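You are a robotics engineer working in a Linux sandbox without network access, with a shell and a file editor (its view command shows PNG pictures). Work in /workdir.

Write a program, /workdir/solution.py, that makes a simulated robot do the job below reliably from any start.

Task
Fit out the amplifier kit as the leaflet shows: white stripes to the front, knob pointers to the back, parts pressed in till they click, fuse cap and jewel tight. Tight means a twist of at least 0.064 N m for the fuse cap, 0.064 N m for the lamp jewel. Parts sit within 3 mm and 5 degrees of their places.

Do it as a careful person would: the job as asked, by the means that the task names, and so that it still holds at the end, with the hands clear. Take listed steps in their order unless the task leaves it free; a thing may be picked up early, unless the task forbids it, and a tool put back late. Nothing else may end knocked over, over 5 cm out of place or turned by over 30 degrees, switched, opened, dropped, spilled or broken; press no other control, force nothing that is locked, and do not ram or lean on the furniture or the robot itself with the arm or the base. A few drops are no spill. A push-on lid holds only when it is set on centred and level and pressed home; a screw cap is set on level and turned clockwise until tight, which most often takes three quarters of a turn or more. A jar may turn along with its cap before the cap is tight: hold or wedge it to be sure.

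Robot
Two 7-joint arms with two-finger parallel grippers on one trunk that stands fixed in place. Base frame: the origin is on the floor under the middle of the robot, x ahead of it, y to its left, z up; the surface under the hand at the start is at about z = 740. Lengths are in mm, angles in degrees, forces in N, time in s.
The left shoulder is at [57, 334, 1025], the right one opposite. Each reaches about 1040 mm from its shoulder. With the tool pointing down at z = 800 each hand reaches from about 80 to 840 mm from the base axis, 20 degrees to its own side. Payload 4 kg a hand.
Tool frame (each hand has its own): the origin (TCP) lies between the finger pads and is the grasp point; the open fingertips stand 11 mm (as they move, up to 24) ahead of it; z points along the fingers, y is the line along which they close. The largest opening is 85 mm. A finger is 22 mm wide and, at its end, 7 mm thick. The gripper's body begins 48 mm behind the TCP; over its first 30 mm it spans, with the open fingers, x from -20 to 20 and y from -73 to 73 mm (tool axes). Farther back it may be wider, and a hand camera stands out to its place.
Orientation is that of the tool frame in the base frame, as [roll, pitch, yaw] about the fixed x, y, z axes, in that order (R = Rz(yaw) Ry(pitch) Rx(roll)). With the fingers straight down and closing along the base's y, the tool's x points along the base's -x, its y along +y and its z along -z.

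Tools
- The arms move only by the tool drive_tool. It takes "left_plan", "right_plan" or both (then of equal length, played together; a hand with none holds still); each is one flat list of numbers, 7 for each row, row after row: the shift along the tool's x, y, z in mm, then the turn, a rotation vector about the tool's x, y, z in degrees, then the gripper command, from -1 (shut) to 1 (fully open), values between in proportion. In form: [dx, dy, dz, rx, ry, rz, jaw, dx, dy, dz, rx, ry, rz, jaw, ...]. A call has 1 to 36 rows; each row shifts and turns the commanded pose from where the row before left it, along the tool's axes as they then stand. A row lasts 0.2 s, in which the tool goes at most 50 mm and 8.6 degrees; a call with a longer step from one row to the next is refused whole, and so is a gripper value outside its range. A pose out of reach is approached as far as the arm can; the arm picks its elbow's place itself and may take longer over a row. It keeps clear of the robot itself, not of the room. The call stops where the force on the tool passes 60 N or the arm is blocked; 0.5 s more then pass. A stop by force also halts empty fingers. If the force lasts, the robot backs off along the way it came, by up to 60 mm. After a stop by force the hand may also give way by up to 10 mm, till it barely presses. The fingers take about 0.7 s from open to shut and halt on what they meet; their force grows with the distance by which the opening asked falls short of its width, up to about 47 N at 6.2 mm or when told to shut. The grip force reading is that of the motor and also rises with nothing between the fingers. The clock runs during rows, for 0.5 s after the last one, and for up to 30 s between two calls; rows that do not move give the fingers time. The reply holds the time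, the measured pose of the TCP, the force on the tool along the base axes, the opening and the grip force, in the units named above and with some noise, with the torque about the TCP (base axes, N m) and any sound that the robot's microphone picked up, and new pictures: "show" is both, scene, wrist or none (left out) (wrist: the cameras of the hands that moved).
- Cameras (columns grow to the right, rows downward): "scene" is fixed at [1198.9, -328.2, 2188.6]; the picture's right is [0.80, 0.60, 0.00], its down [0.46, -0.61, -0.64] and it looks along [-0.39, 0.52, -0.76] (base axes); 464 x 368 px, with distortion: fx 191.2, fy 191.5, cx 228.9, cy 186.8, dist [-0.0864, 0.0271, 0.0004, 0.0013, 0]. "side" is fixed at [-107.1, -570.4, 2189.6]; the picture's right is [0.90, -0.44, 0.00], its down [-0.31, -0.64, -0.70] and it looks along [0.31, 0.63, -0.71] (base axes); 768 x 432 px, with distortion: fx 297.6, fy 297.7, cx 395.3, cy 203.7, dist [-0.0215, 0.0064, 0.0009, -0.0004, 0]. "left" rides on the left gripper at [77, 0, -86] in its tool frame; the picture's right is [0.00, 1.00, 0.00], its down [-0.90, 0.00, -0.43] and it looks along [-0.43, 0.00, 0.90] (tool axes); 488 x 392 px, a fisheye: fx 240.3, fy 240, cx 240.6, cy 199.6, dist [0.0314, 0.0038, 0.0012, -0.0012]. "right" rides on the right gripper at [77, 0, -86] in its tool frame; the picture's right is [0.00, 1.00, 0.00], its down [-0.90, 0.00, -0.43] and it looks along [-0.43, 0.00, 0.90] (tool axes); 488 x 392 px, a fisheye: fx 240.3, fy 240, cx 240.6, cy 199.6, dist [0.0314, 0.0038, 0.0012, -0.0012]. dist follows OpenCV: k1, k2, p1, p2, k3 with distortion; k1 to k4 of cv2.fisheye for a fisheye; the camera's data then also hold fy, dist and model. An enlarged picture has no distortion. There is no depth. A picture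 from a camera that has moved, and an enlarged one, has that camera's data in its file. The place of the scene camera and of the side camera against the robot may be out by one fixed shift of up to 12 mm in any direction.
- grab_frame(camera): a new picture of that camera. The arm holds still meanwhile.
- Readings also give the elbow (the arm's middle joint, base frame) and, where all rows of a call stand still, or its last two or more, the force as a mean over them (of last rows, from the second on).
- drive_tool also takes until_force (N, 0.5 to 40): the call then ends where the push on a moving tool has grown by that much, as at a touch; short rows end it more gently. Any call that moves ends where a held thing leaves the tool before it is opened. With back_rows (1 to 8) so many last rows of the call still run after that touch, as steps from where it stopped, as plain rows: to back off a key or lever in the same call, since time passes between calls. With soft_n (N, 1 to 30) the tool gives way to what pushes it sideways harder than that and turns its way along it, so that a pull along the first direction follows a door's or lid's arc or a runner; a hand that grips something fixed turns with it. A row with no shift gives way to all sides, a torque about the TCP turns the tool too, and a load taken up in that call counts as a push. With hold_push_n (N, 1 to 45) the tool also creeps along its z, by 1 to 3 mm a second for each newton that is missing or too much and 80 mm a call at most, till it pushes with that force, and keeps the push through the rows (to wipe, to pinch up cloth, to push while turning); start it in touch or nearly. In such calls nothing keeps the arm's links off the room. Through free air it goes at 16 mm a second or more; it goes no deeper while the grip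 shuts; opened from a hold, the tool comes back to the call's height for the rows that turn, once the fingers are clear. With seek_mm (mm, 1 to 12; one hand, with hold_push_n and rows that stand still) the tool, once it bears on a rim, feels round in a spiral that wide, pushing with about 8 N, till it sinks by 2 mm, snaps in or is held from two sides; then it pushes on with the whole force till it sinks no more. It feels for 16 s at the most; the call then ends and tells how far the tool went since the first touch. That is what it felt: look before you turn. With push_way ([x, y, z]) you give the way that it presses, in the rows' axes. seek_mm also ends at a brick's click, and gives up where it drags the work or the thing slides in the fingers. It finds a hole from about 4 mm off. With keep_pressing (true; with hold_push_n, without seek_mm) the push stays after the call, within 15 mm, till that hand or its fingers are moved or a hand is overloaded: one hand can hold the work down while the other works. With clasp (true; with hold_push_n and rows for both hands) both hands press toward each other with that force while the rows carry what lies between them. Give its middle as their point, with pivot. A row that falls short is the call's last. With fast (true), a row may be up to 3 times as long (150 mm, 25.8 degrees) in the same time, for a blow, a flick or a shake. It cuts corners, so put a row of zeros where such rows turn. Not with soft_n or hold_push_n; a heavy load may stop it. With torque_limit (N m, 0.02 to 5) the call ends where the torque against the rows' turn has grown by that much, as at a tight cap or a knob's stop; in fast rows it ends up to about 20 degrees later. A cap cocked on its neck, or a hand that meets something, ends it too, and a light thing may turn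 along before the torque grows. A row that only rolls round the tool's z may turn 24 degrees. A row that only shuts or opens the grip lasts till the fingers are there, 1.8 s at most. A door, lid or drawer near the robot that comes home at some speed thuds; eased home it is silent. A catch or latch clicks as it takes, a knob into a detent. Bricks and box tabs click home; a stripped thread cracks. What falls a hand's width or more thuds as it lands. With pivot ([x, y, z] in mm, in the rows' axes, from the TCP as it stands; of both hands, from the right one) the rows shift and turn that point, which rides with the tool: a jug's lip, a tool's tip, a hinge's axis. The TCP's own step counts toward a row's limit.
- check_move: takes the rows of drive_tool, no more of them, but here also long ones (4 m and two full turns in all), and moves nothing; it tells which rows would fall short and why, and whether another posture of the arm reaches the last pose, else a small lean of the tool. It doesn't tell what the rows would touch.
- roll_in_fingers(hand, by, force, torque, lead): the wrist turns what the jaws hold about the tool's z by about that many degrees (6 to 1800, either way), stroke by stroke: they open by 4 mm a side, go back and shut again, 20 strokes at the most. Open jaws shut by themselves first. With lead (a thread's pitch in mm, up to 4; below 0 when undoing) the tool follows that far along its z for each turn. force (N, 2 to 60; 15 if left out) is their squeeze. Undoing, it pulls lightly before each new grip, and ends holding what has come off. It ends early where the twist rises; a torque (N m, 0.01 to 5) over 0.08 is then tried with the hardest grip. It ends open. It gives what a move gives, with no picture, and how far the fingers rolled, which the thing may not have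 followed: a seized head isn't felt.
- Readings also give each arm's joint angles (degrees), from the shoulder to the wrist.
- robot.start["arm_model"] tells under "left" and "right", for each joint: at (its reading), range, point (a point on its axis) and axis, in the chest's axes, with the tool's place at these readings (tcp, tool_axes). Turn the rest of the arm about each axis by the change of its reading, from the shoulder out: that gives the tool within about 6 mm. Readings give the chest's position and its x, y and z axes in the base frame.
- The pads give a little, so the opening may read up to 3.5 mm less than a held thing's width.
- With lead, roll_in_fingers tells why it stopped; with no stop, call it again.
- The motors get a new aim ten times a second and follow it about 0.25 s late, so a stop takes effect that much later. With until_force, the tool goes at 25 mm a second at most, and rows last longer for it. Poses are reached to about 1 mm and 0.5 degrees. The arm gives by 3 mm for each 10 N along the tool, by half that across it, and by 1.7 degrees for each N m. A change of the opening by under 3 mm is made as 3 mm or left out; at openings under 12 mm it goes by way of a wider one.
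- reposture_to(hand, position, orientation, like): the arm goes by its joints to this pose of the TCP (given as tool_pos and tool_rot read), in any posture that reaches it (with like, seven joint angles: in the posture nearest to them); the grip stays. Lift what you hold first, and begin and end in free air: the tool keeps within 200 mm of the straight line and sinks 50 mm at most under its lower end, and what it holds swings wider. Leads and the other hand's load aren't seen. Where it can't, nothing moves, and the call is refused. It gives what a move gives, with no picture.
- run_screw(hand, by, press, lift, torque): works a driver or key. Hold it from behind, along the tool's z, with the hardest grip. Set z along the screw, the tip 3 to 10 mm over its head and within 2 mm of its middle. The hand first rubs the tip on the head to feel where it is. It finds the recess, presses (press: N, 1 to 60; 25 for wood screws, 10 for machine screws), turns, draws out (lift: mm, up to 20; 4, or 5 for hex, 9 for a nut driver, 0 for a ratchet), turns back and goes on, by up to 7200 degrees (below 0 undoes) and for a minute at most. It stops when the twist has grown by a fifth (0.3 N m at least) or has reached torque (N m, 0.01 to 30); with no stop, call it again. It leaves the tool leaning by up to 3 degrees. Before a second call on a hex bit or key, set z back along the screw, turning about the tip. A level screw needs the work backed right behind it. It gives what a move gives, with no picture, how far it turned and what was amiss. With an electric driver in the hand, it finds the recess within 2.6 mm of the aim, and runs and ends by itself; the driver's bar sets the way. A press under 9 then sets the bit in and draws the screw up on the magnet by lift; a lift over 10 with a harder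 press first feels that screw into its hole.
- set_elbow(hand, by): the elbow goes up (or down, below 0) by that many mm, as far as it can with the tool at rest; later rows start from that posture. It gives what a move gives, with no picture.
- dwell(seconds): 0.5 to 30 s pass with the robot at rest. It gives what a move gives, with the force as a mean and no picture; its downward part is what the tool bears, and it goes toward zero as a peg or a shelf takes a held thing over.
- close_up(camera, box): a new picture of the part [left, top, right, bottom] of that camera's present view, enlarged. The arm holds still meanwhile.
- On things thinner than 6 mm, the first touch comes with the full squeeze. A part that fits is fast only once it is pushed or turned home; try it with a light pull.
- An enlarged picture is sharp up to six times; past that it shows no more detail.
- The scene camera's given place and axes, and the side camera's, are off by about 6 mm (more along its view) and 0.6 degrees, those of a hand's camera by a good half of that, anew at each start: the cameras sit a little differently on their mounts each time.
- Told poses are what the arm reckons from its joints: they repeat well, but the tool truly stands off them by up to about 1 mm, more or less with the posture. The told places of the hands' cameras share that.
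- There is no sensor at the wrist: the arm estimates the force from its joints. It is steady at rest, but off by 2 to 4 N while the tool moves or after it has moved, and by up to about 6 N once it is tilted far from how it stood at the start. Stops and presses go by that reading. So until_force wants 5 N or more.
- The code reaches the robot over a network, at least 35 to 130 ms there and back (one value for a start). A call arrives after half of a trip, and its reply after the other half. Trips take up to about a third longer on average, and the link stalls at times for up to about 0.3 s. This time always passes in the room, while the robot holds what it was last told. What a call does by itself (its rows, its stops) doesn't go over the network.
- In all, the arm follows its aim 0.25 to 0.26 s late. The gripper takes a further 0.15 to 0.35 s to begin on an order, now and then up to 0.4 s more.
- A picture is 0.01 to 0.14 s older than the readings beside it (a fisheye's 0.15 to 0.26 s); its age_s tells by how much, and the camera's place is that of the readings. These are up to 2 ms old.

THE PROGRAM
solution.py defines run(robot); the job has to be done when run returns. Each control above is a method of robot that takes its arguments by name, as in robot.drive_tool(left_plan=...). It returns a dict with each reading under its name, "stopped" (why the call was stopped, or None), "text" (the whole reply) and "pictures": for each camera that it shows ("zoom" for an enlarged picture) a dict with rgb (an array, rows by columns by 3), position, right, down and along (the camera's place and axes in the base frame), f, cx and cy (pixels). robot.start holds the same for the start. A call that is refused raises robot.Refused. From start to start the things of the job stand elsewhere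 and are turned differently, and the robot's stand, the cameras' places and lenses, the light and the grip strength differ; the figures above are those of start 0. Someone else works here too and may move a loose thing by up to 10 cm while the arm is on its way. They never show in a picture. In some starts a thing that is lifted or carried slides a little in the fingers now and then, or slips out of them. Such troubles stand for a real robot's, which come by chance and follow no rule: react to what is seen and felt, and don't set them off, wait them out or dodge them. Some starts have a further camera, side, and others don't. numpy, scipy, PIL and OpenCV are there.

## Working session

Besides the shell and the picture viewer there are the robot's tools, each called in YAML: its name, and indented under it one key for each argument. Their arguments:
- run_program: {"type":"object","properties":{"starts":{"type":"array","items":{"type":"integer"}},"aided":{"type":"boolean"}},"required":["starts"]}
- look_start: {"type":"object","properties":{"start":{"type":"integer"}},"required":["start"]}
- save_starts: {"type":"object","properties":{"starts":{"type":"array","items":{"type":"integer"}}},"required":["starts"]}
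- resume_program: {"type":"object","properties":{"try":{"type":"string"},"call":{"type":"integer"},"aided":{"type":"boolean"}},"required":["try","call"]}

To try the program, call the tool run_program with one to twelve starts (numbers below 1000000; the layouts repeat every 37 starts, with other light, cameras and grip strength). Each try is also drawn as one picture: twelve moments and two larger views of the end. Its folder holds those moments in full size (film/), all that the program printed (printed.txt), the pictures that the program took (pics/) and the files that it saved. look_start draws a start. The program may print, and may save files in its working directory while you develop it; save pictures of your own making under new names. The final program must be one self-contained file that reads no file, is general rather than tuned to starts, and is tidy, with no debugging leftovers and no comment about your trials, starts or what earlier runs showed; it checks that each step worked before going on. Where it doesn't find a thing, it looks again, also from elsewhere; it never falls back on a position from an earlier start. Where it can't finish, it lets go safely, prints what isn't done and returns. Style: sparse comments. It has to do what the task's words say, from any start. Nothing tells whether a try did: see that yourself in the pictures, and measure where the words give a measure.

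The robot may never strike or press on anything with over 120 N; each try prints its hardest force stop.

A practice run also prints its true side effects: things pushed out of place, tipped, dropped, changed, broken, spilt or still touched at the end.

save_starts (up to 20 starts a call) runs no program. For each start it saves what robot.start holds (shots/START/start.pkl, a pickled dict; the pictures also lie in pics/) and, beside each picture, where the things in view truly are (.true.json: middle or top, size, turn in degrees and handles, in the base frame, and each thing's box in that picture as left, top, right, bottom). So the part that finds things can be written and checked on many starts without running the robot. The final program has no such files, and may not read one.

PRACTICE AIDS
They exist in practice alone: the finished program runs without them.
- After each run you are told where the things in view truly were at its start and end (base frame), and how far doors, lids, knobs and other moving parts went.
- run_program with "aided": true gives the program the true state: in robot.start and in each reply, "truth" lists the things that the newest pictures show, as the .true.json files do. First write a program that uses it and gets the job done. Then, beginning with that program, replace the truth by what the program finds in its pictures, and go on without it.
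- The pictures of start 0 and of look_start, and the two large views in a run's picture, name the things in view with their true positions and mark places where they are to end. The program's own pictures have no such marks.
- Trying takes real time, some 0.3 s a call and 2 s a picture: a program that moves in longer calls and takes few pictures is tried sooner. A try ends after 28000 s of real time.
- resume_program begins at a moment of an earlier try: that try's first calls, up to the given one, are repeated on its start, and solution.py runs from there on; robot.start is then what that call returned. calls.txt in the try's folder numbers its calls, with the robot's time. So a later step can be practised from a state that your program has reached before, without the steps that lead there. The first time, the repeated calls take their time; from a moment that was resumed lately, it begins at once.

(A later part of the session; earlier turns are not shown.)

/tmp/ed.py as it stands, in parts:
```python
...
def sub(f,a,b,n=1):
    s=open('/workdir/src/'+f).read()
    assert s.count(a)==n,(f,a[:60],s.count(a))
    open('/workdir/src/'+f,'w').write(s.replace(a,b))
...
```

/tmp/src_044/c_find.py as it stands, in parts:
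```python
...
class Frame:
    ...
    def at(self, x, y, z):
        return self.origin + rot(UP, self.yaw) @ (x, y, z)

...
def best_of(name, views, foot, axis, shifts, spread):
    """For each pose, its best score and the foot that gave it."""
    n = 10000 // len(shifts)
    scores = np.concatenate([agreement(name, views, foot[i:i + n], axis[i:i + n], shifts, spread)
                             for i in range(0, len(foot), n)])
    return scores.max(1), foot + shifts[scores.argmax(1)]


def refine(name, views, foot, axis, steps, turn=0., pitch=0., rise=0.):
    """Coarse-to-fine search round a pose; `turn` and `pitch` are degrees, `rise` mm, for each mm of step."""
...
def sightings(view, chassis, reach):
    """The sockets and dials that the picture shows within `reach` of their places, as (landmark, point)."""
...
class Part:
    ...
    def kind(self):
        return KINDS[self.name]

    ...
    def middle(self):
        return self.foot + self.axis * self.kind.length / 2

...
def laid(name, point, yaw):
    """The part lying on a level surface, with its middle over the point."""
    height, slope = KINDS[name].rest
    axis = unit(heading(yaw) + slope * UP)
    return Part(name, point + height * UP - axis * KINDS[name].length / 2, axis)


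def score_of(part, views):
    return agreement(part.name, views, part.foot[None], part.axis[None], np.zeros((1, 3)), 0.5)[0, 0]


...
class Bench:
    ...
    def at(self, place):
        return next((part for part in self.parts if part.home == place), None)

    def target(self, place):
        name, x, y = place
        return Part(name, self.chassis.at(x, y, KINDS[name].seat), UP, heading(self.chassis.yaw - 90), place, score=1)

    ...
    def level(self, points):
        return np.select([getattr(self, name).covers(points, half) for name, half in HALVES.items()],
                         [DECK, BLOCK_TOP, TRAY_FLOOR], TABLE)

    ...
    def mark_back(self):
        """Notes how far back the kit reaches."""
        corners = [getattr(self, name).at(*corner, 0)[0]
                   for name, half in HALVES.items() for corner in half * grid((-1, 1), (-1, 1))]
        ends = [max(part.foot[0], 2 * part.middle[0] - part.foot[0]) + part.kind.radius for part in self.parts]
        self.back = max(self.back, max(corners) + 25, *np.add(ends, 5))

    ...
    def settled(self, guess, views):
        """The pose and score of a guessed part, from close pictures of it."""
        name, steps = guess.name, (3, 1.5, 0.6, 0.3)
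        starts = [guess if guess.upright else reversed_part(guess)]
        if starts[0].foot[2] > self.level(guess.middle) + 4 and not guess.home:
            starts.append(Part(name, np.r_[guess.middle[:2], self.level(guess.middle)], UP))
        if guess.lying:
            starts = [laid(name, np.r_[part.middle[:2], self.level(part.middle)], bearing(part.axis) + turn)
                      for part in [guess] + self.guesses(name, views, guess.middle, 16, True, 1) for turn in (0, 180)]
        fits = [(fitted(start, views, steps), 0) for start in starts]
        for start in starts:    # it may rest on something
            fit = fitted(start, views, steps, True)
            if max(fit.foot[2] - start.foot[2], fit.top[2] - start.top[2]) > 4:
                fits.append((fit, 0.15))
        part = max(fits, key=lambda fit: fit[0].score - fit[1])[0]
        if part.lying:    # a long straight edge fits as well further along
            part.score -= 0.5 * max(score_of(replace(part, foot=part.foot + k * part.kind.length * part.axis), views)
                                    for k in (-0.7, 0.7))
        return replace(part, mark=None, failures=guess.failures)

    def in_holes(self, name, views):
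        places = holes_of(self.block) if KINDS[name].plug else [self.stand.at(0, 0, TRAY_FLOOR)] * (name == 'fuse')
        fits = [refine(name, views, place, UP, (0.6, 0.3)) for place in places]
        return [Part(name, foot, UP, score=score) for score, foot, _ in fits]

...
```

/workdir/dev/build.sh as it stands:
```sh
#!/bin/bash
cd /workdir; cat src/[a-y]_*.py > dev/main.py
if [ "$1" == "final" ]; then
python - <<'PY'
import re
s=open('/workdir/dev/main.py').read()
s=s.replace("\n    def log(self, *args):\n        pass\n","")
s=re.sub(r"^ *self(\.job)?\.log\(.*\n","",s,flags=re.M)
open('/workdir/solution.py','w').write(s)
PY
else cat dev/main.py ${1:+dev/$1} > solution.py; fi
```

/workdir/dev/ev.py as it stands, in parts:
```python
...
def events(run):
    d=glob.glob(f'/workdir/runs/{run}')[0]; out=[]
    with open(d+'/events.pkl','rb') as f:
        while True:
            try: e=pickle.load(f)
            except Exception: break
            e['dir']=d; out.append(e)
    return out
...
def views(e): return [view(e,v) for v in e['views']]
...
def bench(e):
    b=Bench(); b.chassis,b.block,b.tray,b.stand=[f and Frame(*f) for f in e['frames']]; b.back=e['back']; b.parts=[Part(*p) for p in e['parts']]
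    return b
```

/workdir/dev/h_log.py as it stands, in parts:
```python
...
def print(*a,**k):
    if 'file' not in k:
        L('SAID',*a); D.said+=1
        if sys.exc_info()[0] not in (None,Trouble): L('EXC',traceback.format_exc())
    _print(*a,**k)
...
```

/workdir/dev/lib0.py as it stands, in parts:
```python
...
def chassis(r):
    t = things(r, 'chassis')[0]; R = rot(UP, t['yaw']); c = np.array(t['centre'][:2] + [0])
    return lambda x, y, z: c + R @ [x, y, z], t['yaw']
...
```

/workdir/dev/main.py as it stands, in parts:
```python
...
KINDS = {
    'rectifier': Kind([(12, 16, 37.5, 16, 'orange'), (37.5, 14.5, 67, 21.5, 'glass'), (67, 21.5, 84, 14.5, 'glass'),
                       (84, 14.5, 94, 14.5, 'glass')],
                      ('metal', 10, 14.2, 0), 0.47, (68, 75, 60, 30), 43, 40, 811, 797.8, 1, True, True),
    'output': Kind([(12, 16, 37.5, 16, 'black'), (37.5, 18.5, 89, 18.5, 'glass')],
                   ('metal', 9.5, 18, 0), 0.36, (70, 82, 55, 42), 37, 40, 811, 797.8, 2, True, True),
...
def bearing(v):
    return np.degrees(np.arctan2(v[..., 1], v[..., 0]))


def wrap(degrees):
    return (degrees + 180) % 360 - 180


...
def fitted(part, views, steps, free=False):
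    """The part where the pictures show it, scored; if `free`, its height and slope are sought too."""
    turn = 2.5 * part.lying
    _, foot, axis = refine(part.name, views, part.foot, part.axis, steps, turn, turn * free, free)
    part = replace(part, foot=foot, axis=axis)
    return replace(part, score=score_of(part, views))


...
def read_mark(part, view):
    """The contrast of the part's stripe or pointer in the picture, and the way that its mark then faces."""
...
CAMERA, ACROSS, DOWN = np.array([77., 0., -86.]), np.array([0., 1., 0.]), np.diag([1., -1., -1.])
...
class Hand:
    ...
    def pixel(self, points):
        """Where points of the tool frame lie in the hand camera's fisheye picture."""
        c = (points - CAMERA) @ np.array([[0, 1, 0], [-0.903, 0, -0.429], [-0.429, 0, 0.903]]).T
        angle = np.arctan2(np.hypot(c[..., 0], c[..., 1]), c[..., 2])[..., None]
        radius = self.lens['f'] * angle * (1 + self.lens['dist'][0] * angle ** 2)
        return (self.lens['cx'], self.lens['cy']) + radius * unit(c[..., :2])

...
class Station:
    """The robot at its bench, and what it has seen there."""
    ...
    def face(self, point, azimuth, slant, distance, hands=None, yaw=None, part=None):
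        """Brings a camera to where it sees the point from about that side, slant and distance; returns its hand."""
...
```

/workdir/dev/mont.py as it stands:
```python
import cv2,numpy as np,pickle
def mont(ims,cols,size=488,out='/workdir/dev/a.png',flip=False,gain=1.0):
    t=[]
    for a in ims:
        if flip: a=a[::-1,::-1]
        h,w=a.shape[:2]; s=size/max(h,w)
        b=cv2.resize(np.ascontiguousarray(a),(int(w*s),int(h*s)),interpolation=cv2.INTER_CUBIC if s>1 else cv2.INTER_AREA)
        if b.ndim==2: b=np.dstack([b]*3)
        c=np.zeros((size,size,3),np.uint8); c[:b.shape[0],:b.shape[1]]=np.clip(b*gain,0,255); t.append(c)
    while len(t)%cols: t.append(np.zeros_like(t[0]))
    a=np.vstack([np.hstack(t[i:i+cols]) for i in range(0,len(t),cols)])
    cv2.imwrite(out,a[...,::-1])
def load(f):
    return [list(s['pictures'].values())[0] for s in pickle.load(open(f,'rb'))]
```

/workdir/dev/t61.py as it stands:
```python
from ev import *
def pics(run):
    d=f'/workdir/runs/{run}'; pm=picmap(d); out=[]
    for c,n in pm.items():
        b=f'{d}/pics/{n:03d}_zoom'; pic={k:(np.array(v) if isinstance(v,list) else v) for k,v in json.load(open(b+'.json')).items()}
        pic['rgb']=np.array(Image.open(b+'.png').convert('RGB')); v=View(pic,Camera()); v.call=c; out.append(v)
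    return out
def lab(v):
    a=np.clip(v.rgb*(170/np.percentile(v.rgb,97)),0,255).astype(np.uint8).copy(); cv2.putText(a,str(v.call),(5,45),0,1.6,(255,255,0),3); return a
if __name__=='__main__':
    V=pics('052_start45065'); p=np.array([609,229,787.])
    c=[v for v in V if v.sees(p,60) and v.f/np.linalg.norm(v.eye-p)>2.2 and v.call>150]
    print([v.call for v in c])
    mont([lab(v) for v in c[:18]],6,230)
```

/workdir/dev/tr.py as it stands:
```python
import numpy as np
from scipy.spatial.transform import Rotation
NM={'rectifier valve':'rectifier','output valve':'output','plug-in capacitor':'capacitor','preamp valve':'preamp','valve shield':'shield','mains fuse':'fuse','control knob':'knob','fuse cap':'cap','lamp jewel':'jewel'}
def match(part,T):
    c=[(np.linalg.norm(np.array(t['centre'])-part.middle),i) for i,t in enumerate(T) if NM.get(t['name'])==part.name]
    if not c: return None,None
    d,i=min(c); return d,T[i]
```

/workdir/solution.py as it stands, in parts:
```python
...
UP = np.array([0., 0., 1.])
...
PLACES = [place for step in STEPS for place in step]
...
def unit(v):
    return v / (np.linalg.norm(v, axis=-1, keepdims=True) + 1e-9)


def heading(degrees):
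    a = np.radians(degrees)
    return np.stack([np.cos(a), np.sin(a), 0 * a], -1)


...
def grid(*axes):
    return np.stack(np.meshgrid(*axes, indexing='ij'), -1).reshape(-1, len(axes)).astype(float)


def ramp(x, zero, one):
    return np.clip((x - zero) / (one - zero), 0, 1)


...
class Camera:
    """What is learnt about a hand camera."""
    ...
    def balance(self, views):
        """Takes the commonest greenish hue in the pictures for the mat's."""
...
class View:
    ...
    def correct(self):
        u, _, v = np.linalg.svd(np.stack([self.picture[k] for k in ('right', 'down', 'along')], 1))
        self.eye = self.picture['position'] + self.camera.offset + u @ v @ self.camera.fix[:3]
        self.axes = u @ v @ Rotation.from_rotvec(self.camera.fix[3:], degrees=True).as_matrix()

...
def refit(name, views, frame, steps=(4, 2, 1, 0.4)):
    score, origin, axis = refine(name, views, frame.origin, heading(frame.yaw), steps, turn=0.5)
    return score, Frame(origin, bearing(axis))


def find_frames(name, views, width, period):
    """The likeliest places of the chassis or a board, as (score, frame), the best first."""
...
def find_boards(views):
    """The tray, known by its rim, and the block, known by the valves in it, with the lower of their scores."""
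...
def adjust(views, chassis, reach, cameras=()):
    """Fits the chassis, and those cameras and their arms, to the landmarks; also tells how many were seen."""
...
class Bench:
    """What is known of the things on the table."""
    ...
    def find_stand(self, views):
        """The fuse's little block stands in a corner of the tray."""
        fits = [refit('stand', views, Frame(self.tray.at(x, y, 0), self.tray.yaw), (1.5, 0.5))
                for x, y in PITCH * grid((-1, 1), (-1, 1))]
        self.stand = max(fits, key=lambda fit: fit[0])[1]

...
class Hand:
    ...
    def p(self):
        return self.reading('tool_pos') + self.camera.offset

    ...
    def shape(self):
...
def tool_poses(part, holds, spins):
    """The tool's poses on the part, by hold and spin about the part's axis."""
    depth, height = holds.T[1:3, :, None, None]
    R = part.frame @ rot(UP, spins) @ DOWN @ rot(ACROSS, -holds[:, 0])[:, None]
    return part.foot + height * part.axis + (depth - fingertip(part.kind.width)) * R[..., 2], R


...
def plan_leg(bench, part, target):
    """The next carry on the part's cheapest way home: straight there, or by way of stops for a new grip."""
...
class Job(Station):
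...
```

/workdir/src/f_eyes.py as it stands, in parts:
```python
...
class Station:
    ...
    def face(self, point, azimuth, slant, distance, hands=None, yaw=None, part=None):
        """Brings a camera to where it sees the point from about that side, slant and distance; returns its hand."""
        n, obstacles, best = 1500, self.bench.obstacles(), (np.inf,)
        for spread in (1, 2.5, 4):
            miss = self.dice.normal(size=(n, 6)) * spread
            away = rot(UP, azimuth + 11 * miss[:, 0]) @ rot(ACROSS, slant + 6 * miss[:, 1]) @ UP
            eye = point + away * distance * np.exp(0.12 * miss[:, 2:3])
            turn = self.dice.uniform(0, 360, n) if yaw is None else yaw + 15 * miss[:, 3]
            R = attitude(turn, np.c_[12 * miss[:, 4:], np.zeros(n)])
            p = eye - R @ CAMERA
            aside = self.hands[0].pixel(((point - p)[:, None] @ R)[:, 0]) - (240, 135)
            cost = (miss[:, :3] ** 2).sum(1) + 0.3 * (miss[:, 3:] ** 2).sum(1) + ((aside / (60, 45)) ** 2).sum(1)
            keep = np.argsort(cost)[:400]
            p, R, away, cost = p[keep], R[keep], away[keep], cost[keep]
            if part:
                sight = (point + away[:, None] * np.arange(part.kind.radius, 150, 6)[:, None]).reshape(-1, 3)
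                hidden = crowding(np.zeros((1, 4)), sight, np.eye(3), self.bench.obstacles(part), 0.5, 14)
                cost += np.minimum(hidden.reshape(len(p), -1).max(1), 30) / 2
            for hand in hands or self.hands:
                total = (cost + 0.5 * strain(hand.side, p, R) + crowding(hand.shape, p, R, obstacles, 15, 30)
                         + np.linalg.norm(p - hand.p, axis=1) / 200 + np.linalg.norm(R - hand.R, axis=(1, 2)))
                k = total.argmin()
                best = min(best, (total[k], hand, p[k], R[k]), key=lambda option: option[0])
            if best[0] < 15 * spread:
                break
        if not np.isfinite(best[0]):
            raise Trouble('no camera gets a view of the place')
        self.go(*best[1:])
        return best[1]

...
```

View /workdir/dev/a.png

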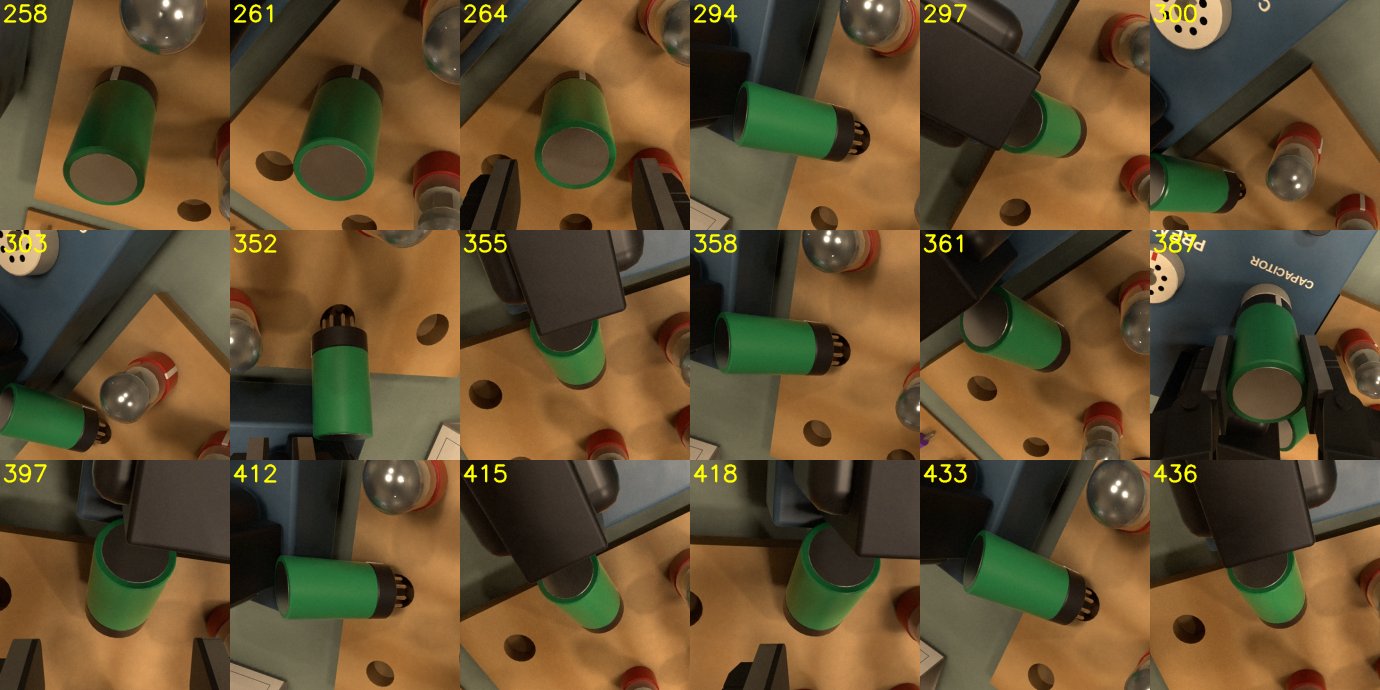

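```bash
cd /workdir; cp -r src /tmp/src_v1; cat /tmp/ed.py; cat > dev/t62.py <<'E'
from t61 import *
def calibrated(run):
    V=pics(run); cams=[Camera(),Camera()]
    for v,h in zip(V,[0]*6+[1]*6+[1]*5+[0]*5): v.camera=cams[h]
    cams[0].balance(V[:6]); cams[1].balance(V[6:12]); wide=V[:12]
    b=Bench(); _,b.block,b.tray=find_boards(wide)
    b.chassis=max([adjust(wide,f,10) for _,f in find_frames('chassis',wide,320,360)[:4]],key=lambda f:f[1])[0]
    for reach in (8,3): b.chassis,_=adjust(wide+V[12:15]+V[17:20],b.chassis,reach,cams)
    for v in V[:22]: v.correct()
    b.block=refit('block',V[20:22],b.block)[1]; b.tray=refit('tray',V[15:17],b.tray)[1]; b.find_stand(V[15:17])
    return b,cams
if __name__=='__main__':
    for run in sys.argv[1:]:
        b,cams=calibrated(run); print(b.chassis,b.block,[c.fix for c in cams]); pickle.dump((b,cams),open(f'/tmp/{run}.pkl','wb'))
E
dev/build.sh; cp dev/final_v1.py solution.py; cd dev; python t62.py 052_start45065 052_start34467
```

```text
import re,sys
def sub(f,a,b,n=1):
    s=open('/workdir/src/'+f).read()
    assert s.count(a)==n,(f,a[:60],s.count(a))
    open('/workdir/src/'+f,'w').write(s.replace(a,b))
def between(f,a,b,new):
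    s=open('/workdir/src/'+f).read()
    assert s.count(a)==1,(f,a,s.count(a))
    i=s.index(a); j=s.index(b,i+1)
    open('/workdir/src/'+f,'w').write(s[:i]+new+s[j:])
Frame(origin=array([532.62,  -3.04,   0.  ]), yaw=np.float64(-90.42122230594128)) Frame(origin=array([610.1, 315. ,   0. ]), yaw=np.float64(0.1499999998490564)) [array([-0.45, -1.26,  5.61,  0.14,  0.12,  0.38]), array([ 2.94,  0.6 , -3.84,  0.2 ,  0.18, -0.59])]
Frame(origin=array([ 714.52, -119.79,    0.  ]), yaw=np.float64(80.18043755650153)) Frame(origin=array([709.3, 215.1,   0. ]), yaw=np.float64(0.24999999974994866)) [array([ 4.  , -0.81, -0.91,  0.23, -0.26,  0.09]), array([-0.33,  0.03, -0.43,  0.22,  0.25, -0.11])]
```

```bash
cd /workdir; python - <<'E'
import sys; sys.path.insert(0,'/tmp')
from ed import *
sub('c_find.py',"""                fits.append((fit, 0.15))
        part = max""","""                fits.append((fit, 0.15))
        if not guess.home and not guess.kind.short and max(fit.score for fit, _ in fits) < 0.95:
            fits.append((self.leaning(guess, views), 0.15))
        part = max""")
sub('c_find.py',"""    def in_holes(self, name, views):""","""    def leaning(self, guess, views):
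        \"\"\"The best match near the guess for a part that leans steeply on something.\"\"\"
        yaws, slopes = grid(np.arange(0, 360, 12), (30, 42, 54, 66, 78)).T
        axes, around = unit(heading(yaws) + np.tan(np.radians(slopes))[:, None] * UP), np.arange(-32, 33, 4)
        feet = np.r_[guess.middle[:2], self.level(guess.middle)] - axes * (1, 1, 0) * guess.kind.length / 2
        scores, feet = best_of(guess.name, views, feet, axes, grid(around, around, np.arange(-12, 25, 6)), 2.5)
        fits = [refine(guess.name, views, feet[k], axes[k], (1.5, 0.6, 0.3), 2.5, 2.5, 1) for k in np.argsort(-scores)[:4]]
        part = Part(guess.name, *max(fits, key=lambda fit: fit[0])[1:])
        return replace(part, score=score_of(part, views) * (part.axis[2] < 0.99))

    def in_holes(self, name, views):""")
E
dev/build.sh; cp dev/final_v1.py solution.py; cd dev; cat draw.py | head -20; cat > t63.py <<'E'
from t61 import *
b,cams=pickle.load(open('/tmp/052_start45065.pkl','rb')); V={v.call:v for v in pics('052_start45065')}
ims=[]
for pair in ((294,297),(355,358),(412,415),(433,436),(458,461)):
    vs=[V[c] for c in pair]
    for v in vs: v.camera=cams[0]; v.correct()
    for g in (laid('capacitor',np.array([609,215,757.5]),-90),Part('capacitor',np.array([610,245,745.5]),UP)):
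        t=time.time(); p=b.settled(g,vs); print(pair,p.middle,p.axis,round(p.score,2),round(time.time()-t,1))
E
python t63.py
```

```text
import numpy as np, cv2
from main import *
def draw(view, items, scale=1, gain=None):
    im=view.rgb.astype(float); im=np.clip(im*(gain or 215/np.percentile(im,99)),0,255).astype(np.uint8)
    im=cv2.resize(im,None,fx=scale,fy=scale,interpolation=cv2.INTER_CUBIC)
    for it in items:
        name,foot,axis=it[:3]
        P,l,w=outline(name,view,np.array([foot],float),np.array([axis],float)); uv=(view.project(P[0])+0.5)*scale-0.5
        for (x,y),b,ww in zip(uv,l[0],w[0].sum(-1)):
            if ww<=1e-4: continue
            if b<BINS:
                a=b*np.pi/BINS; d=np.array([-np.sin(a),np.cos(a)])*2.5
                cv2.line(im,tuple(((np.r_[x,y]-d)*16).astype(int).tolist()),tuple(((np.r_[x,y]+d)*16).astype(int).tolist()),(0,255,255),1,cv2.LINE_AA,4)
            else: cv2.circle(im,(int(x),int(y)),1,(255,0,255),-1)
        if len(it)>3:
            x,y=(view.project(np.array(foot,float))+0.5)*scale; cv2.putText(im,it[3],(int(x)-20,int(y)-8),0,0.4,(255,255,0),1,cv2.LINE_AA)
    return im
(294, 297) [608.7  227.   785.93] [-0.02 -0.68  0.73] 1.35 1.2
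(294, 297) [608.8  226.9  785.86] [-0.02 -0.68  0.73] 1.36 0.7
(355, 358) [608.7  227.3  785.63] [-0.02 -0.68  0.73] 1.28 1.2
(355, 358) [608.5  227.2  785.86] [-0.02 -0.68  0.73] 1.28 0.7
(412, 415) [608.7  227.3  786.16] [-0.02 -0.68  0.73] 1.33 1.2
(412, 415) [608.8  227.1  786.23] [-0.02 -0.68  0.73] 1.33 0.7
(433, 436) [608.7  227.3  786.23] [-0.02 -0.67  0.74] 1.33 1.3
(433, 436) [608.8  227.2  785.86] [-0.02 -0.68  0.73] 1.33 0.8
(458, 461) [608.7  227.3  786.53] [-0.02 -0.67  0.74] 1.29 1.3
(458, 461) [608.8  227.2  786.16] [-0.02 -0.67  0.74] 1.32 0.8
```

```bash
cd /workdir; python - <<'E'
import sys; sys.path.insert(0,'/tmp')
from ed import *
sub('c_find.py',"if not guess.home and not guess.kind.short and max(fit.score for fit, _ in fits) < 0.95:","if not guess.home and not guess.kind.short:")
E
dev/build.sh; cp dev/final_v1.py solution.py; cd dev; nproc; cat > t64.py <<'E'
from ev import *
from multiprocessing import Pool
NM={'rectifier valve':'rectifier','output valve':'output','plug-in capacitor':'capacitor','preamp valve':'preamp','valve shield':'shield'}
def one(run):
    out=[]; b=None; n=0
    for e in events(run):
        if 'frames' in e: b=bench(e)
        if e['kind']=='examine' and b:
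            g=part(e['guess'])
            if g.kind.short or g.home: continue
            try: vs=views(e)[:2]
            except Exception: continue
            n+=1; lean=b.leaning(g,vs); old=part(e['part'])
            if lean.score-0.15>old.score or (lean.score>0.75 and lean.score>old.score):
                T=[(round(np.linalg.norm(t['centre']-lean.middle)),t['tilt']) for t in e['truth'] if NM.get(t['name'])==g.name]
                if lean.score>0.5: out.append(f"{run} {e['call']} {g.name} old {old.score:.2f} tilt {np.degrees(np.arccos(old.axis[2])):.0f} new {lean.score:.2f} tilt {np.degrees(np.arccos(lean.axis[2])):.0f} {lean.middle.round()} truth {min(T) if T else None}")
    return n,out
runs=[r.split('/')[-1] for k in ('040','042','044','047') for r in glob.glob(f'/workdir/runs/{k}_*')]
with Pool(4) as p: R=p.map(one,runs)
print(sum(r[0] for r in R),'looks'); print('\n'.join(l for r in R for l in r[1]))
E
OMP_NUM_THREADS=1 timeout 550 python t64.py; cat > t65.py <<'E'
from t61 import *
b,cams=pickle.load(open('/tmp/052_start45065.pkl','rb'))
b.parts=[b.target(p) for p in PLACES[:4]]+[Part('preamp',np.array([x,y,745.5]),UP,score=1) for x,y in ((610,315),(544,381),(544,315),(544,249))]
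ax=unit(np.array([-0.02,-0.68,0.73])); p=Part('capacitor',np.array([608.7,227.2,786])-37*ax,ax,score=1.3); b.parts.append(p); b.mark_back()
l=plan_leg(b,p,b.target(PLACES[4])); print(l.cost,l.hand,l.hold,l.spin,l.goal and (l.goal.foot,l.goal.axis),l.dragged)
if l.part: print(*[x[0,0] for x in tool_poses(p,l.hold[None],[l.spin])])
E
python t65.py
```

```text
2
181 looks
040_start97 86 output old 0.38 tilt 90 new 0.79 tilt 64 [462. 223. 843.] truth (367, 90)
040_start97 97 output old 0.45 tilt 90 new 0.63 tilt 68 [ 310. -607.  784.] truth (1022, 90)
040_start97 176 output old 0.96 tilt 90 new 0.98 tilt 68 [363. 282. 750.] truth (15, 90)
040_start80 89 output old 0.46 tilt 90 new 0.91 tilt 66 [ 467. -249.  839.] truth (451, 0)
040_start80 105 output old 0.93 tilt 90 new 0.94 tilt 72 [730. 315. 757.] truth (6, 90)
042_start124 254 output old 0.23 tilt 0 new 1.30 tilt 72 [513. 154. 780.] truth (2, 78)
042_start124 266 output old 0.76 tilt 90 new 1.33 tilt 72 [513. 153. 782.] truth (3, 78)
042_start124 313 output old 0.34 tilt 90 new 0.60 tilt 31 [ 690. -564.  802.] truth (593, 0)
042_start124 328 output old 0.25 tilt 0 new 1.22 tilt 72 [514. 154. 780.] truth (2, 78)
042_start124 347 output old 0.25 tilt 0 new 1.35 tilt 72 [513. 154. 781.] truth (3, 78)
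042_start124 460 output old 0.35 tilt 90 new 1.03 tilt 51 [678.  -8. 851.] truth (139, 0)
042_start124 521 output old 0.30 tilt 90 new 0.67 tilt 57 [ 784. -167.  754.] truth (315, 0)
042_start124 528 output old 0.20 tilt 0 new 1.11 tilt 18 [ 627. -519.  788.] truth (537, 0)
042_start124 537 output old 0.30 tilt 90 new 0.80 tilt 66 [368.  32. 841.] truth (174, 0)
042_start124 553 output old 0.13 tilt 0 new 0.68 tilt 42 [466.  19. 856.] truth (75, 0)
042_start124 695 output old 0.53 tilt 90 new 0.73 tilt 56 [ 777. -245.  778.] truth (354, 0)
042_start124 880 preamp old 0.85 tilt 92 new 0.88 tilt 71 [489. 142. 760.] truth (8, 92)
042_start124 1034 output old 0.42 tilt 90 new 1.04 tilt 71 [492. 177. 769.] truth (13, 82)
042_start124 1040 output old 0.27 tilt 0 new 0.61 tilt 29 [399.  34. 860.] truth (144, 0)
042_start134 90 output old 0.50 tilt 90 new 0.68 tilt 72 [ 315. -584.  754.] truth (1000, 90)
044_start126 278 output old 0.22 tilt 90 new 0.84 tilt 68 [640. 197. 837.] truth (153, 0)
044_start126 290 output old 0.26 tilt 0 new 0.54 tilt 61 [686. 235. 817.] truth (125, 0)
044_start126 296 output old 0.18 tilt 0 new 0.69 tilt 19 [642. 231. 869.] truth (177, 0)
044_start126 360 output old 0.34 tilt 90 new 0.60 tilt 15 [ 876. -113.  778.] truth (307, 0)
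044_start126 368 output old 0.34 tilt 90 new 0.76 tilt 8 [784. 311. 795.] truth (3, 0)
044_start111 369 preamp old -0.04 tilt 92 new 0.55 tilt 33 [604. 508. 771.] truth (37, 92)
044_start112 701 shield old 0.84 tilt 100 new 0.89 tilt 72 [ 716. -131.  764.] truth (2, 100)
17.524206 0 [48.    9.9  55.    1.73] 0.0 (array([609.93, 381.  , 745.5 ]), array([0., 0., 1.])) False
[608.37 216.11 812.57] [[ 0.03  1.   -0.  ]
 [ 1.   -0.03 -0.09]
 [-0.09  0.   -1.  ]]
```

```bash
cd /workdir; python - <<'E'
import sys; sys.path.insert(0,'/tmp')
from ed import *
sub('c_find.py',"fits.append((self.leaning(guess, views), 0.15))","fits.append((self.leaning(guess, views), -0.15))")
sub('c_find.py','''leans steeply on something."""''','''leans on something; so free a fit is marked down."""''')
sub('c_find.py',"score=score_of(part, views) * (part.axis[2] < 0.99))","score=score_of(part, views) * (part.axis[2] < 0.99) - 0.3)")
E
dev/build.sh; cp dev/final_v1.py solution.py; cd dev; cat > t66.py <<'E'
from t61 import *
b,cams=pickle.load(open('/tmp/052_start34467.pkl','rb')); V=pics('052_start34467')
# the chassis as each picture shows it (camera chosen by the smaller scatter)
last=None
for v in V[22:]:
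    best=None
    for h in (0,1):
        v.camera=cams[h]; v.correct(); s=sightings(v,b.chassis,12)
        if len(s)>=3:
            f,n=adjust([v],b.chassis,12); r=np.mean([np.linalg.norm(p-f.at(*l)) for l,p in s])
            best=min(best or (9,),(r,h,f,n),key=lambda x:x[0])
    if best and len(best)>1 and best[0]<0.5: print(v.call,'LR'[best[1]],(best[2].origin-b.chassis.origin)[:2].round(),round(best[2].yaw-b.chassis.yaw,1),end='; ')
print()
c=[v for v in V if v.call>1130]; print(len(c))
mont([lab(v) for v in c[:77]],11,128)
E
python t66.py
```

```text
146 L [ 0. -0.] 0.0; 147 L [ 0. -0.] -0.0; 174 L [-0.  0.] -0.0; 175 L [0. 0.] 0.0; 323 R [-0.  0.] 0.1; 407 L [-0. -0.] 0.0; 434 R [ 0. -0.] 0.1; 437 R [-0. -0.] 0.1; 440 R [-0.  0.] 0.1; 443 R [ 0. -0.] -0.0; 446 R [ 0. -0.] 0.0; 521 R [0. 0.] 0.0; 548 R [-0. -0.] 0.1; 551 R [-0.  0.] 0.0; 554 R [-0. -0.] 0.0; 557 L [2. 3.] -0.5; 560 R [ 0. -0.] 0.1; 627 L [-0. -0.] -0.0; 694 R [-0.  1.] 0.1; 697 R [-0.  0.] 0.0; 736 R [-0.  0.] 0.0; 756 R [-0.  0.] -0.0; 1566 R [-2. -0.] -0.6; 1606 R [-6. -2.] -1.8; 
56
```

View /workdir/dev/a.png

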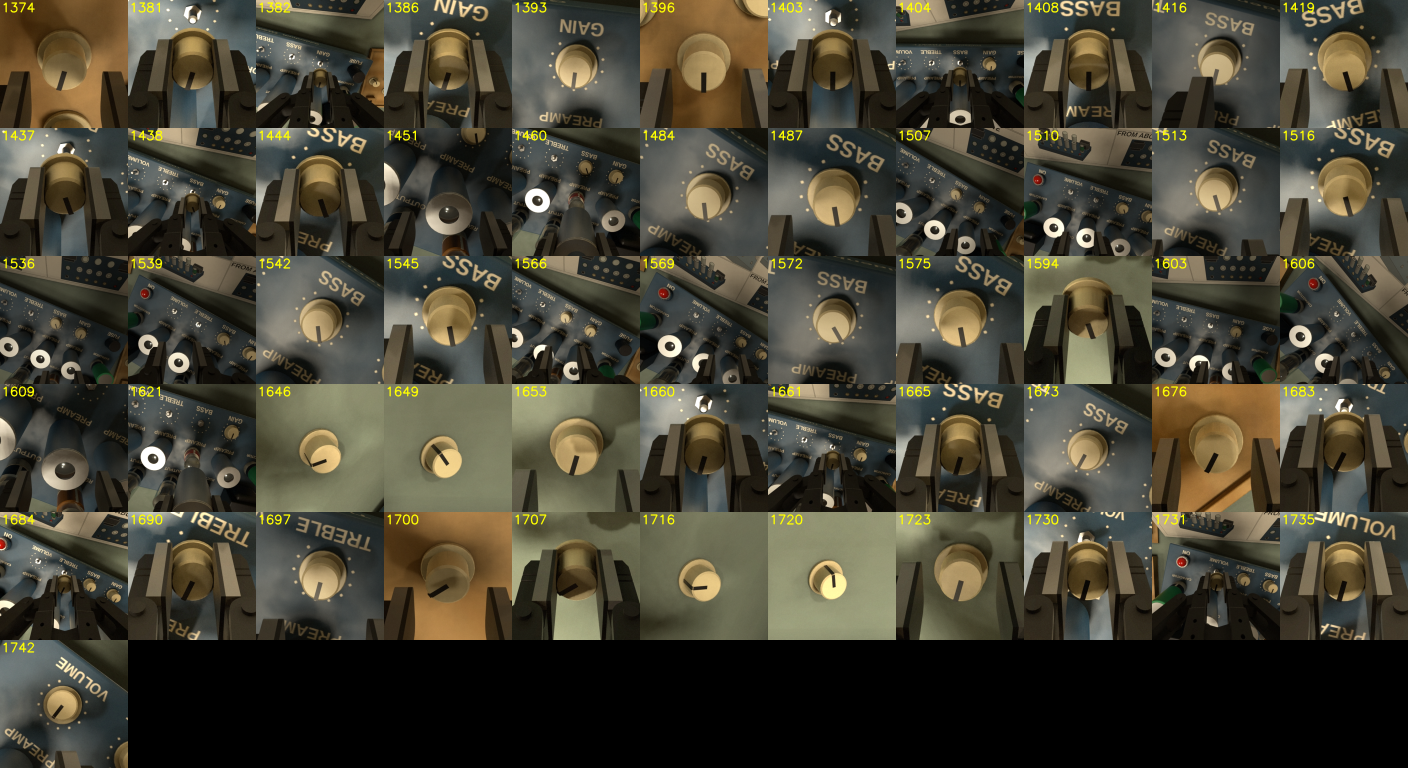

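```bash
cd /workdir/dev; sed -n '1403,1420p' ../runs/052_start34467/calls.txt | awk '{printf "%s %s %s; ",$1,$2,$4}'; echo; cat > t67.py <<'E'
from t61 import *
b,cams=pickle.load(open('/tmp/052_start34467.pkl','rb')); V={v.call:v for v in pics('052_start34467')}
ims=[]; t=b.target(PLACES[-3])
for c in (1408,1416,1419,1444,1484):
    v=V[c]; v.camera=cams[1]; v.correct(); fit=fitted(t,[v],(1.5,0.8,0.4,0.2),c in (1408,1444)); con,m=read_mark(fit,v)
    print(c,'fit',round(fit.score,2),(fit.foot-t.foot).round(1),'contrast',round(con,2),'off',round(wrap(bearing(m)-bearing(t.mark)),1),'view tilt',round(np.degrees(np.arccos(unit(v.eye-t.top)[2]))))
    ims.append(lab(v))
mont(ims,5,280)
E
python t67.py
```

```text
1403 2290.5 close_up; 1404 2290.6 close_up; 1405 2291.8 drive_tool; 1406 2293.8 drive_tool; 1407 2296.3 drive_tool; 1408 2296.4 close_up; 1409 2298.5 drive_tool; 1410 2300.8 drive_tool; 1411 2303.0 drive_tool; 1412 2304.8 drive_tool; 1413 2306.3 drive_tool; 1414 2306.4 check_move; 1415 2308.8 drive_tool; 1416 2308.9 close_up; 1417 2309.1 check_move; 1418 2311.8 drive_tool; 1419 2311.9 close_up; 1420 2313.2 drive_tool; 
1408 fit 0.62 [-1.1  0.2 -2.1] contrast 0.63 off 0.2 view tilt 30
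1416 fit 0.76 [0.8 0.  0. ] contrast 0.33 off -35.5 view tilt 19
1419 fit 0.77 [ 0.3 -0.3  0. ] contrast 0.92 off 0.3 view tilt 24
1444 fit 0.71 [-4.  -2.2 -2.3] contrast 0.37 off 36.9 view tilt 27
1484 fit 0.73 [-2.2 -1.3  0. ] contrast 0.48 off 35.7 view tilt 18
```

View /workdir/dev/a.png

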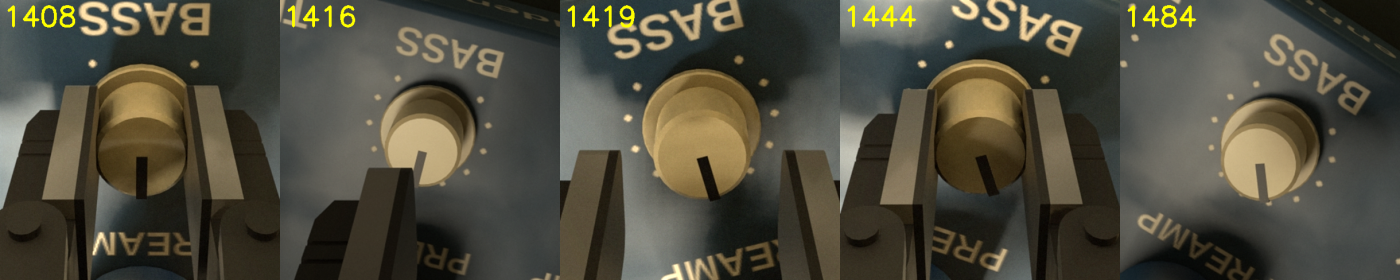

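```bash
cd /workdir; python - <<'E'
import sys; sys.path.insert(0,'/tmp')
from ed import *
sub('f_eyes.py',"""            keep = np.argsort(cost)[:400]
""","""            cost += 25 * bool(part) * ramp(aside[:, 1], 45, 60)    # behind the fingers
            keep = np.argsort(cost)[:400]
""")
E
dev/build.sh; cp dev/final_v1.py solution.py; cd dev; cat > t68.py <<'E'
from t61 import *
b,cams=pickle.load(open('/tmp/052_start34467.pkl','rb')); V=pics('052_start34467'); ims=[]
for v in V:
    if 300<v.call<800:
        c=v.eye+0; ray=unit(v.axes@np.r_[(np.array(v.rgb.shape[1::-1])/2-v.centre)/v.f,1])
        for pl in PLACES[5:9]:
            t=b.target(pl)
            if np.linalg.norm(np.cross(t.middle-v.eye,ray))<14 and 150<np.linalg.norm(t.middle-v.eye)<420 and v.f/np.linalg.norm(t.middle-v.eye)>3.3:
                best=None
                for h in (0,1):
                    v.camera=cams[h]; v.correct(); f=fitted(t,[v],(0.8,0.4,0.2)); best=max(best or (-1,),(f.score,h,f),key=lambda x:x[0])
                v.camera=cams[best[1]]; v.correct(); con,m=read_mark(best[2],v); e=v.eye-t.foot
                print(f"{v.call} x{pl[1]} az{wrap(bearing(e)-bearing(t.mark)):.0f} sl{np.degrees(np.arccos(unit(e)[2])):.0f} s{best[0]:.2f} c{con:.2f} {wrap(bearing(m)-bearing(t.mark)):.0f}",end=' | '); ims.append(lab(v))
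mont(ims[:30],10,135)
E
python t68.py
```

```text
393 x-90 az-8 sl26 s0.62 c0.73 0 | 422 x-30 az-12 sl33 s0.34 c0.45 -4 | 425 x-30 az78 sl34 s1.05 c-0.00 152 | 428 x-30 az-69 sl31 s0.94 c-0.00 152 | 431 x-30 az140 sl31 s0.96 c0.01 129 | 434 x-30 az-137 sl31 s0.81 c0.00 152 | 443 x-30 az145 sl25 s1.02 c-0.00 152 | 449 x-30 az-12 sl29 s0.88 c0.85 -2 | 532 x30 az-12 sl33 s0.34 c0.26 5 | 537 x30 az71 sl32 s0.99 c0.00 152 | 542 x30 az-71 sl35 s0.99 c-0.00 152 | 545 x30 az135 sl30 s1.05 c0.00 152 | 548 x30 az-145 sl29 s0.85 c-0.00 152 | 557 x30 az147 sl26 s1.07 c-0.00 152 | 563 x30 az-12 sl29 s0.74 c0.82 -2 | 642 x90 az-33 sl26 s0.68 c0.52 2 | 645 x90 az-3 sl20 s0.68 c0.89 4 | 648 x90 az10 sl14 s0.50 c0.66 3 | 669 x90 az-29 sl25 s0.20 c0.01 -94 | 674 x90 az80 sl31 s1.03 c-0.00 152 | 679 x90 az-71 sl30 s0.90 c-0.00 152 | 684 x90 az132 sl32 s1.16 c-0.00 152 | 688 x90 az-143 sl36 s1.12 c0.11 -84 | 700 x90 az148 sl28 s0.97 c0.02 160 | 706 x90 az-5 sl22 s0.78 c0.88 -1 | 
```

View /workdir/dev/a.png

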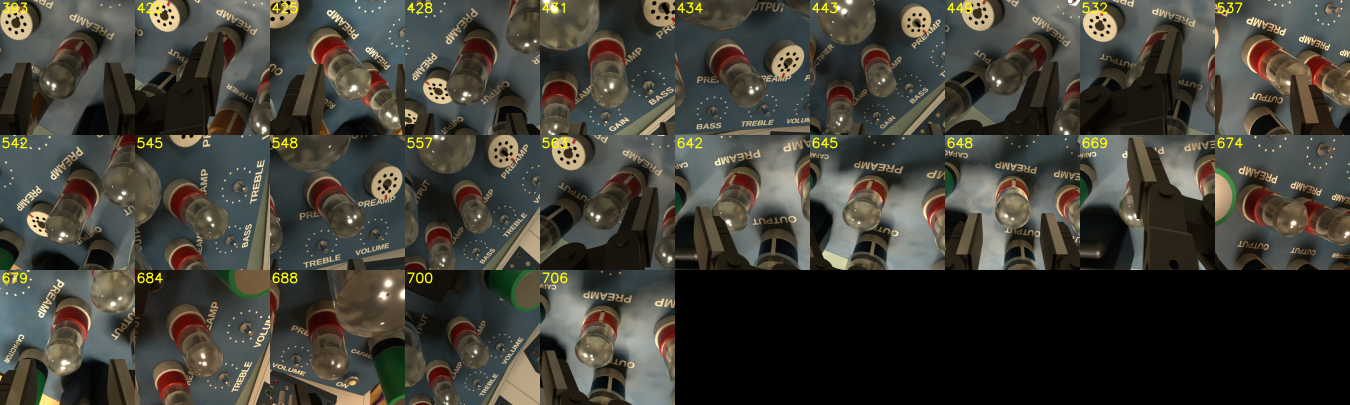

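```bash
cd /workdir/dev; cat > t69.py <<'E'
from ev import *
b,cams=pickle.load(open('/tmp/052_start34467.pkl','rb'))
class R: start=pickle.load(open(glob.glob('/workdir/shots/*/start.pkl')[0],'rb'))
st=Station(R); st.bench=b; got=[]
st.go=lambda h,p,R: got.append((h,p,R))
for h in st.hands: h.opening=35; st.reply[h.name+'_grip_width']=35
for n,pl in enumerate(PLACES):
    k=KINDS[pl[0]]
    if not k.keyed: continue
    b.parts=[b.target(q) for q in PLACES[:n+1]]; b.mark_back(); t=b.parts[-1]; out=[]
    point,slant=(t.foot+20*UP,38) if k.plug else (t.top,22)
    for _ in range(4):
        st.face(point,b.chassis.yaw-90,slant,210,part=t); h,p,Rm=got[-1]; e=p+Rm@CAMERA-point; u,v=h.pixel((point-p)@Rm)
        out.append(f"{h.name[0]} az{wrap(bearing(e)-b.chassis.yaw+90):.0f} sl{np.degrees(np.arccos(unit(e)[2])):.0f} d{np.linalg.norm(e):.0f} v{v:.0f}")
    print(pl[0][:4],pl[1],' | '.join(out))
E
python t69.py
```

```text
rect -72 r az-4 sl33 d227 v175 | r az-5 sl29 d214 v156 | r az-6 sl32 d208 v144 | r az-7 sl33 d199 v159
outp 0 r az-13 sl36 d214 v139 | r az2 sl32 d200 v171 | r az-9 sl31 d227 v137 | r az-9 sl36 d205 v150
outp 72 r az-1 sl32 d193 v175 | r az-14 sl31 d236 v167 | r az-2 sl33 d194 v136 | r az-2 sl27 d208 v167
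capa -160 r az-6 sl31 d198 v177 | r az-10 sl27 d213 v176 | r az-10 sl36 d188 v158 | r az-3 sl34 d197 v170
capa 160 l az17 sl18 d221 v151 | r az-4 sl23 d205 v176 | r az-21 sl22 d191 v173 | r az-0 sl20 d236 v170
prea -90 r az-4 sl29 d232 v180 | r az-9 sl28 d192 v167 | r az-1 sl33 d194 v174 | r az-6 sl28 d230 v145
prea -30 r az-8 sl30 d207 v178 | r az-17 sl28 d220 v170 | r az-2 sl26 d207 v169 | r az-0 sl32 d189 v166
prea 30 r az-21 sl31 d193 v89 | r az-22 sl23 d225 v174 | r az-17 sl29 d187 v151 | r az-5 sl29 d204 v176
prea 90 r az-36 sl21 d201 v124 | r az-32 sl30 d185 v146 | r az-11 sl26 d214 v77 | r az-5 sl18 d201 v152
knob -90 r az2 sl12 d211 v137 | r az8 sl16 d208 v170 | r az-3 sl17 d209 v175 | r az1 sl17 d224 v179
knob -30 r az-3 sl11 d210 v177 | r az-2 sl18 d187 v168 | r az-10 sl14 d220 v171 | r az-13 sl15 d206 v165
knob 30 r az-14 sl15 d224 v172 | r az-16 sl16 d263 v180 | r az-3 sl14 d206 v175 | r az-8 sl9 d215 v153
knob 90 r az-11 sl22 d173 v168 | r az-3 sl2 d226 v97 | r az-11 sl16 d218 v183 | r az-5 sl5 d251 v140
```

```bash
cd /workdir; cat > dev/x_f.py <<'E'

_due=Job.is_due
Job.is_due=lambda job,place: place[0]=='capacitor' and _due(job,place)
PLACES_ALL=PLACES
_run2=run
def run(robot):
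    robot.start['pictures']={h:robot.grab_frame(camera=h)['pictures'][h] for h in ('left','right')}
    global print
    p0=print
    def print(*a,**k):
        if not (a and str(a[0]).startswith('Not done') and 'capacitor' not in a[0]): p0(*a,**k)
    _run2(robot)
E
dev/build.sh h_log.py; cat dev/x_f.py >> solution.py; sed -n '291,294p' runs/052_start45065/calls.txt
```

```text
291 541.3 s close_up
292 542.3 s check_move
293 545.4 s drive_tool
294 545.5 s close_up
```

resume_program:
  try: "052_start45065"
  call: 293
  aided: true

```text
start 45065: the program ran to its end; ended at 978 s after 222 calls; force stops 0; side effects: none; picture: runs/053_start45065/film.png
truly, at the start (base frame, mm): amplifier chassis middle [533.0, -3.0, 799.0], turned -90.0 degrees; mains fuse middle [537.0, -260.0, 762.0], turned -91.0 degrees; output valve middle [694.0, 435.0, 758.0], turned -97.0 degrees; output valve middle [676.0, 249.0, 795.0], turned -125.0 degrees; rectifier valve middle [676.0, 315.0, 797.0], turned -40.0 degrees; plug-in capacitor middle [610.0, 381.0, 782.0], turned -105.0 degrees; plug-in capacitor middle [610.0, 249.0, 782.0], turned -60.0 degrees; preamp valve middle [610.0, 315.0, 781.0], turned -140.0 degrees; preamp valve middle [544.0, 381.0, 781.0], turned -80.0 degrees; preamp valve middle [544.0, 315.0, 781.0], turned -50.0 degrees; preamp valve middle [544.0, 249.0, 781.0], turned -115.0 degrees; valve shield middle [669.0, -264.0, 786.0], turned -91.0 degrees; valve shield middle [667.0, -330.0, 786.0], turned -91.0 degrees; valve shield middle [665.0, -396.0, 786.0], turned -91.0 degrees; valve shield middle [599.0, -394.0, 786.0], turned -91.0 degrees; control knob middle [605.0, -258.0, 755.0], turned -66.0 degrees
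truly, at the end (base frame, mm): amplifier chassis middle [533.0, -3.0, 799.0], turned -90.0 degrees; output valve middle [596.0, -76.0, 847.0], turned -92.0 degrees; output valve middle [597.0, -4.0, 847.0], turned -90.0 degrees; rectifier valve middle [597.0, 68.0, 850.0], turned -91.0 degrees; plug-in capacitor middle [526.0, 157.0, 835.0], turned -89.0 degrees; plug-in capacitor middle [523.0, -163.0, 835.0], turned -91.0 degrees; preamp valve middle [610.0, 315.0, 781.0], turned -140.0 degrees; preamp valve middle [544.0, 381.0, 781.0], turned -80.0 degrees; preamp valve middle [544.0, 315.0, 781.0], turned -50.0 degrees; preamp valve middle [544.0, 249.0, 781.0], turned -115.0 degrees; valve shield middle [669.0, -264.0, 786.0], turned -91.0 degrees; valve shield middle [667.0, -330.0, 786.0], turned -91.0 degrees; valve shield middle [665.0, -396.0, 786.0], turned -91.0 degrees; valve shield middle [599.0, -394.0, 786.0], turned -91.0 degrees; control knob middle [605.0, -258.0, 755.0], turned -66.0 degrees; control knob middle [614.0, -300.0, 755.0], turned -131.0 degrees
```

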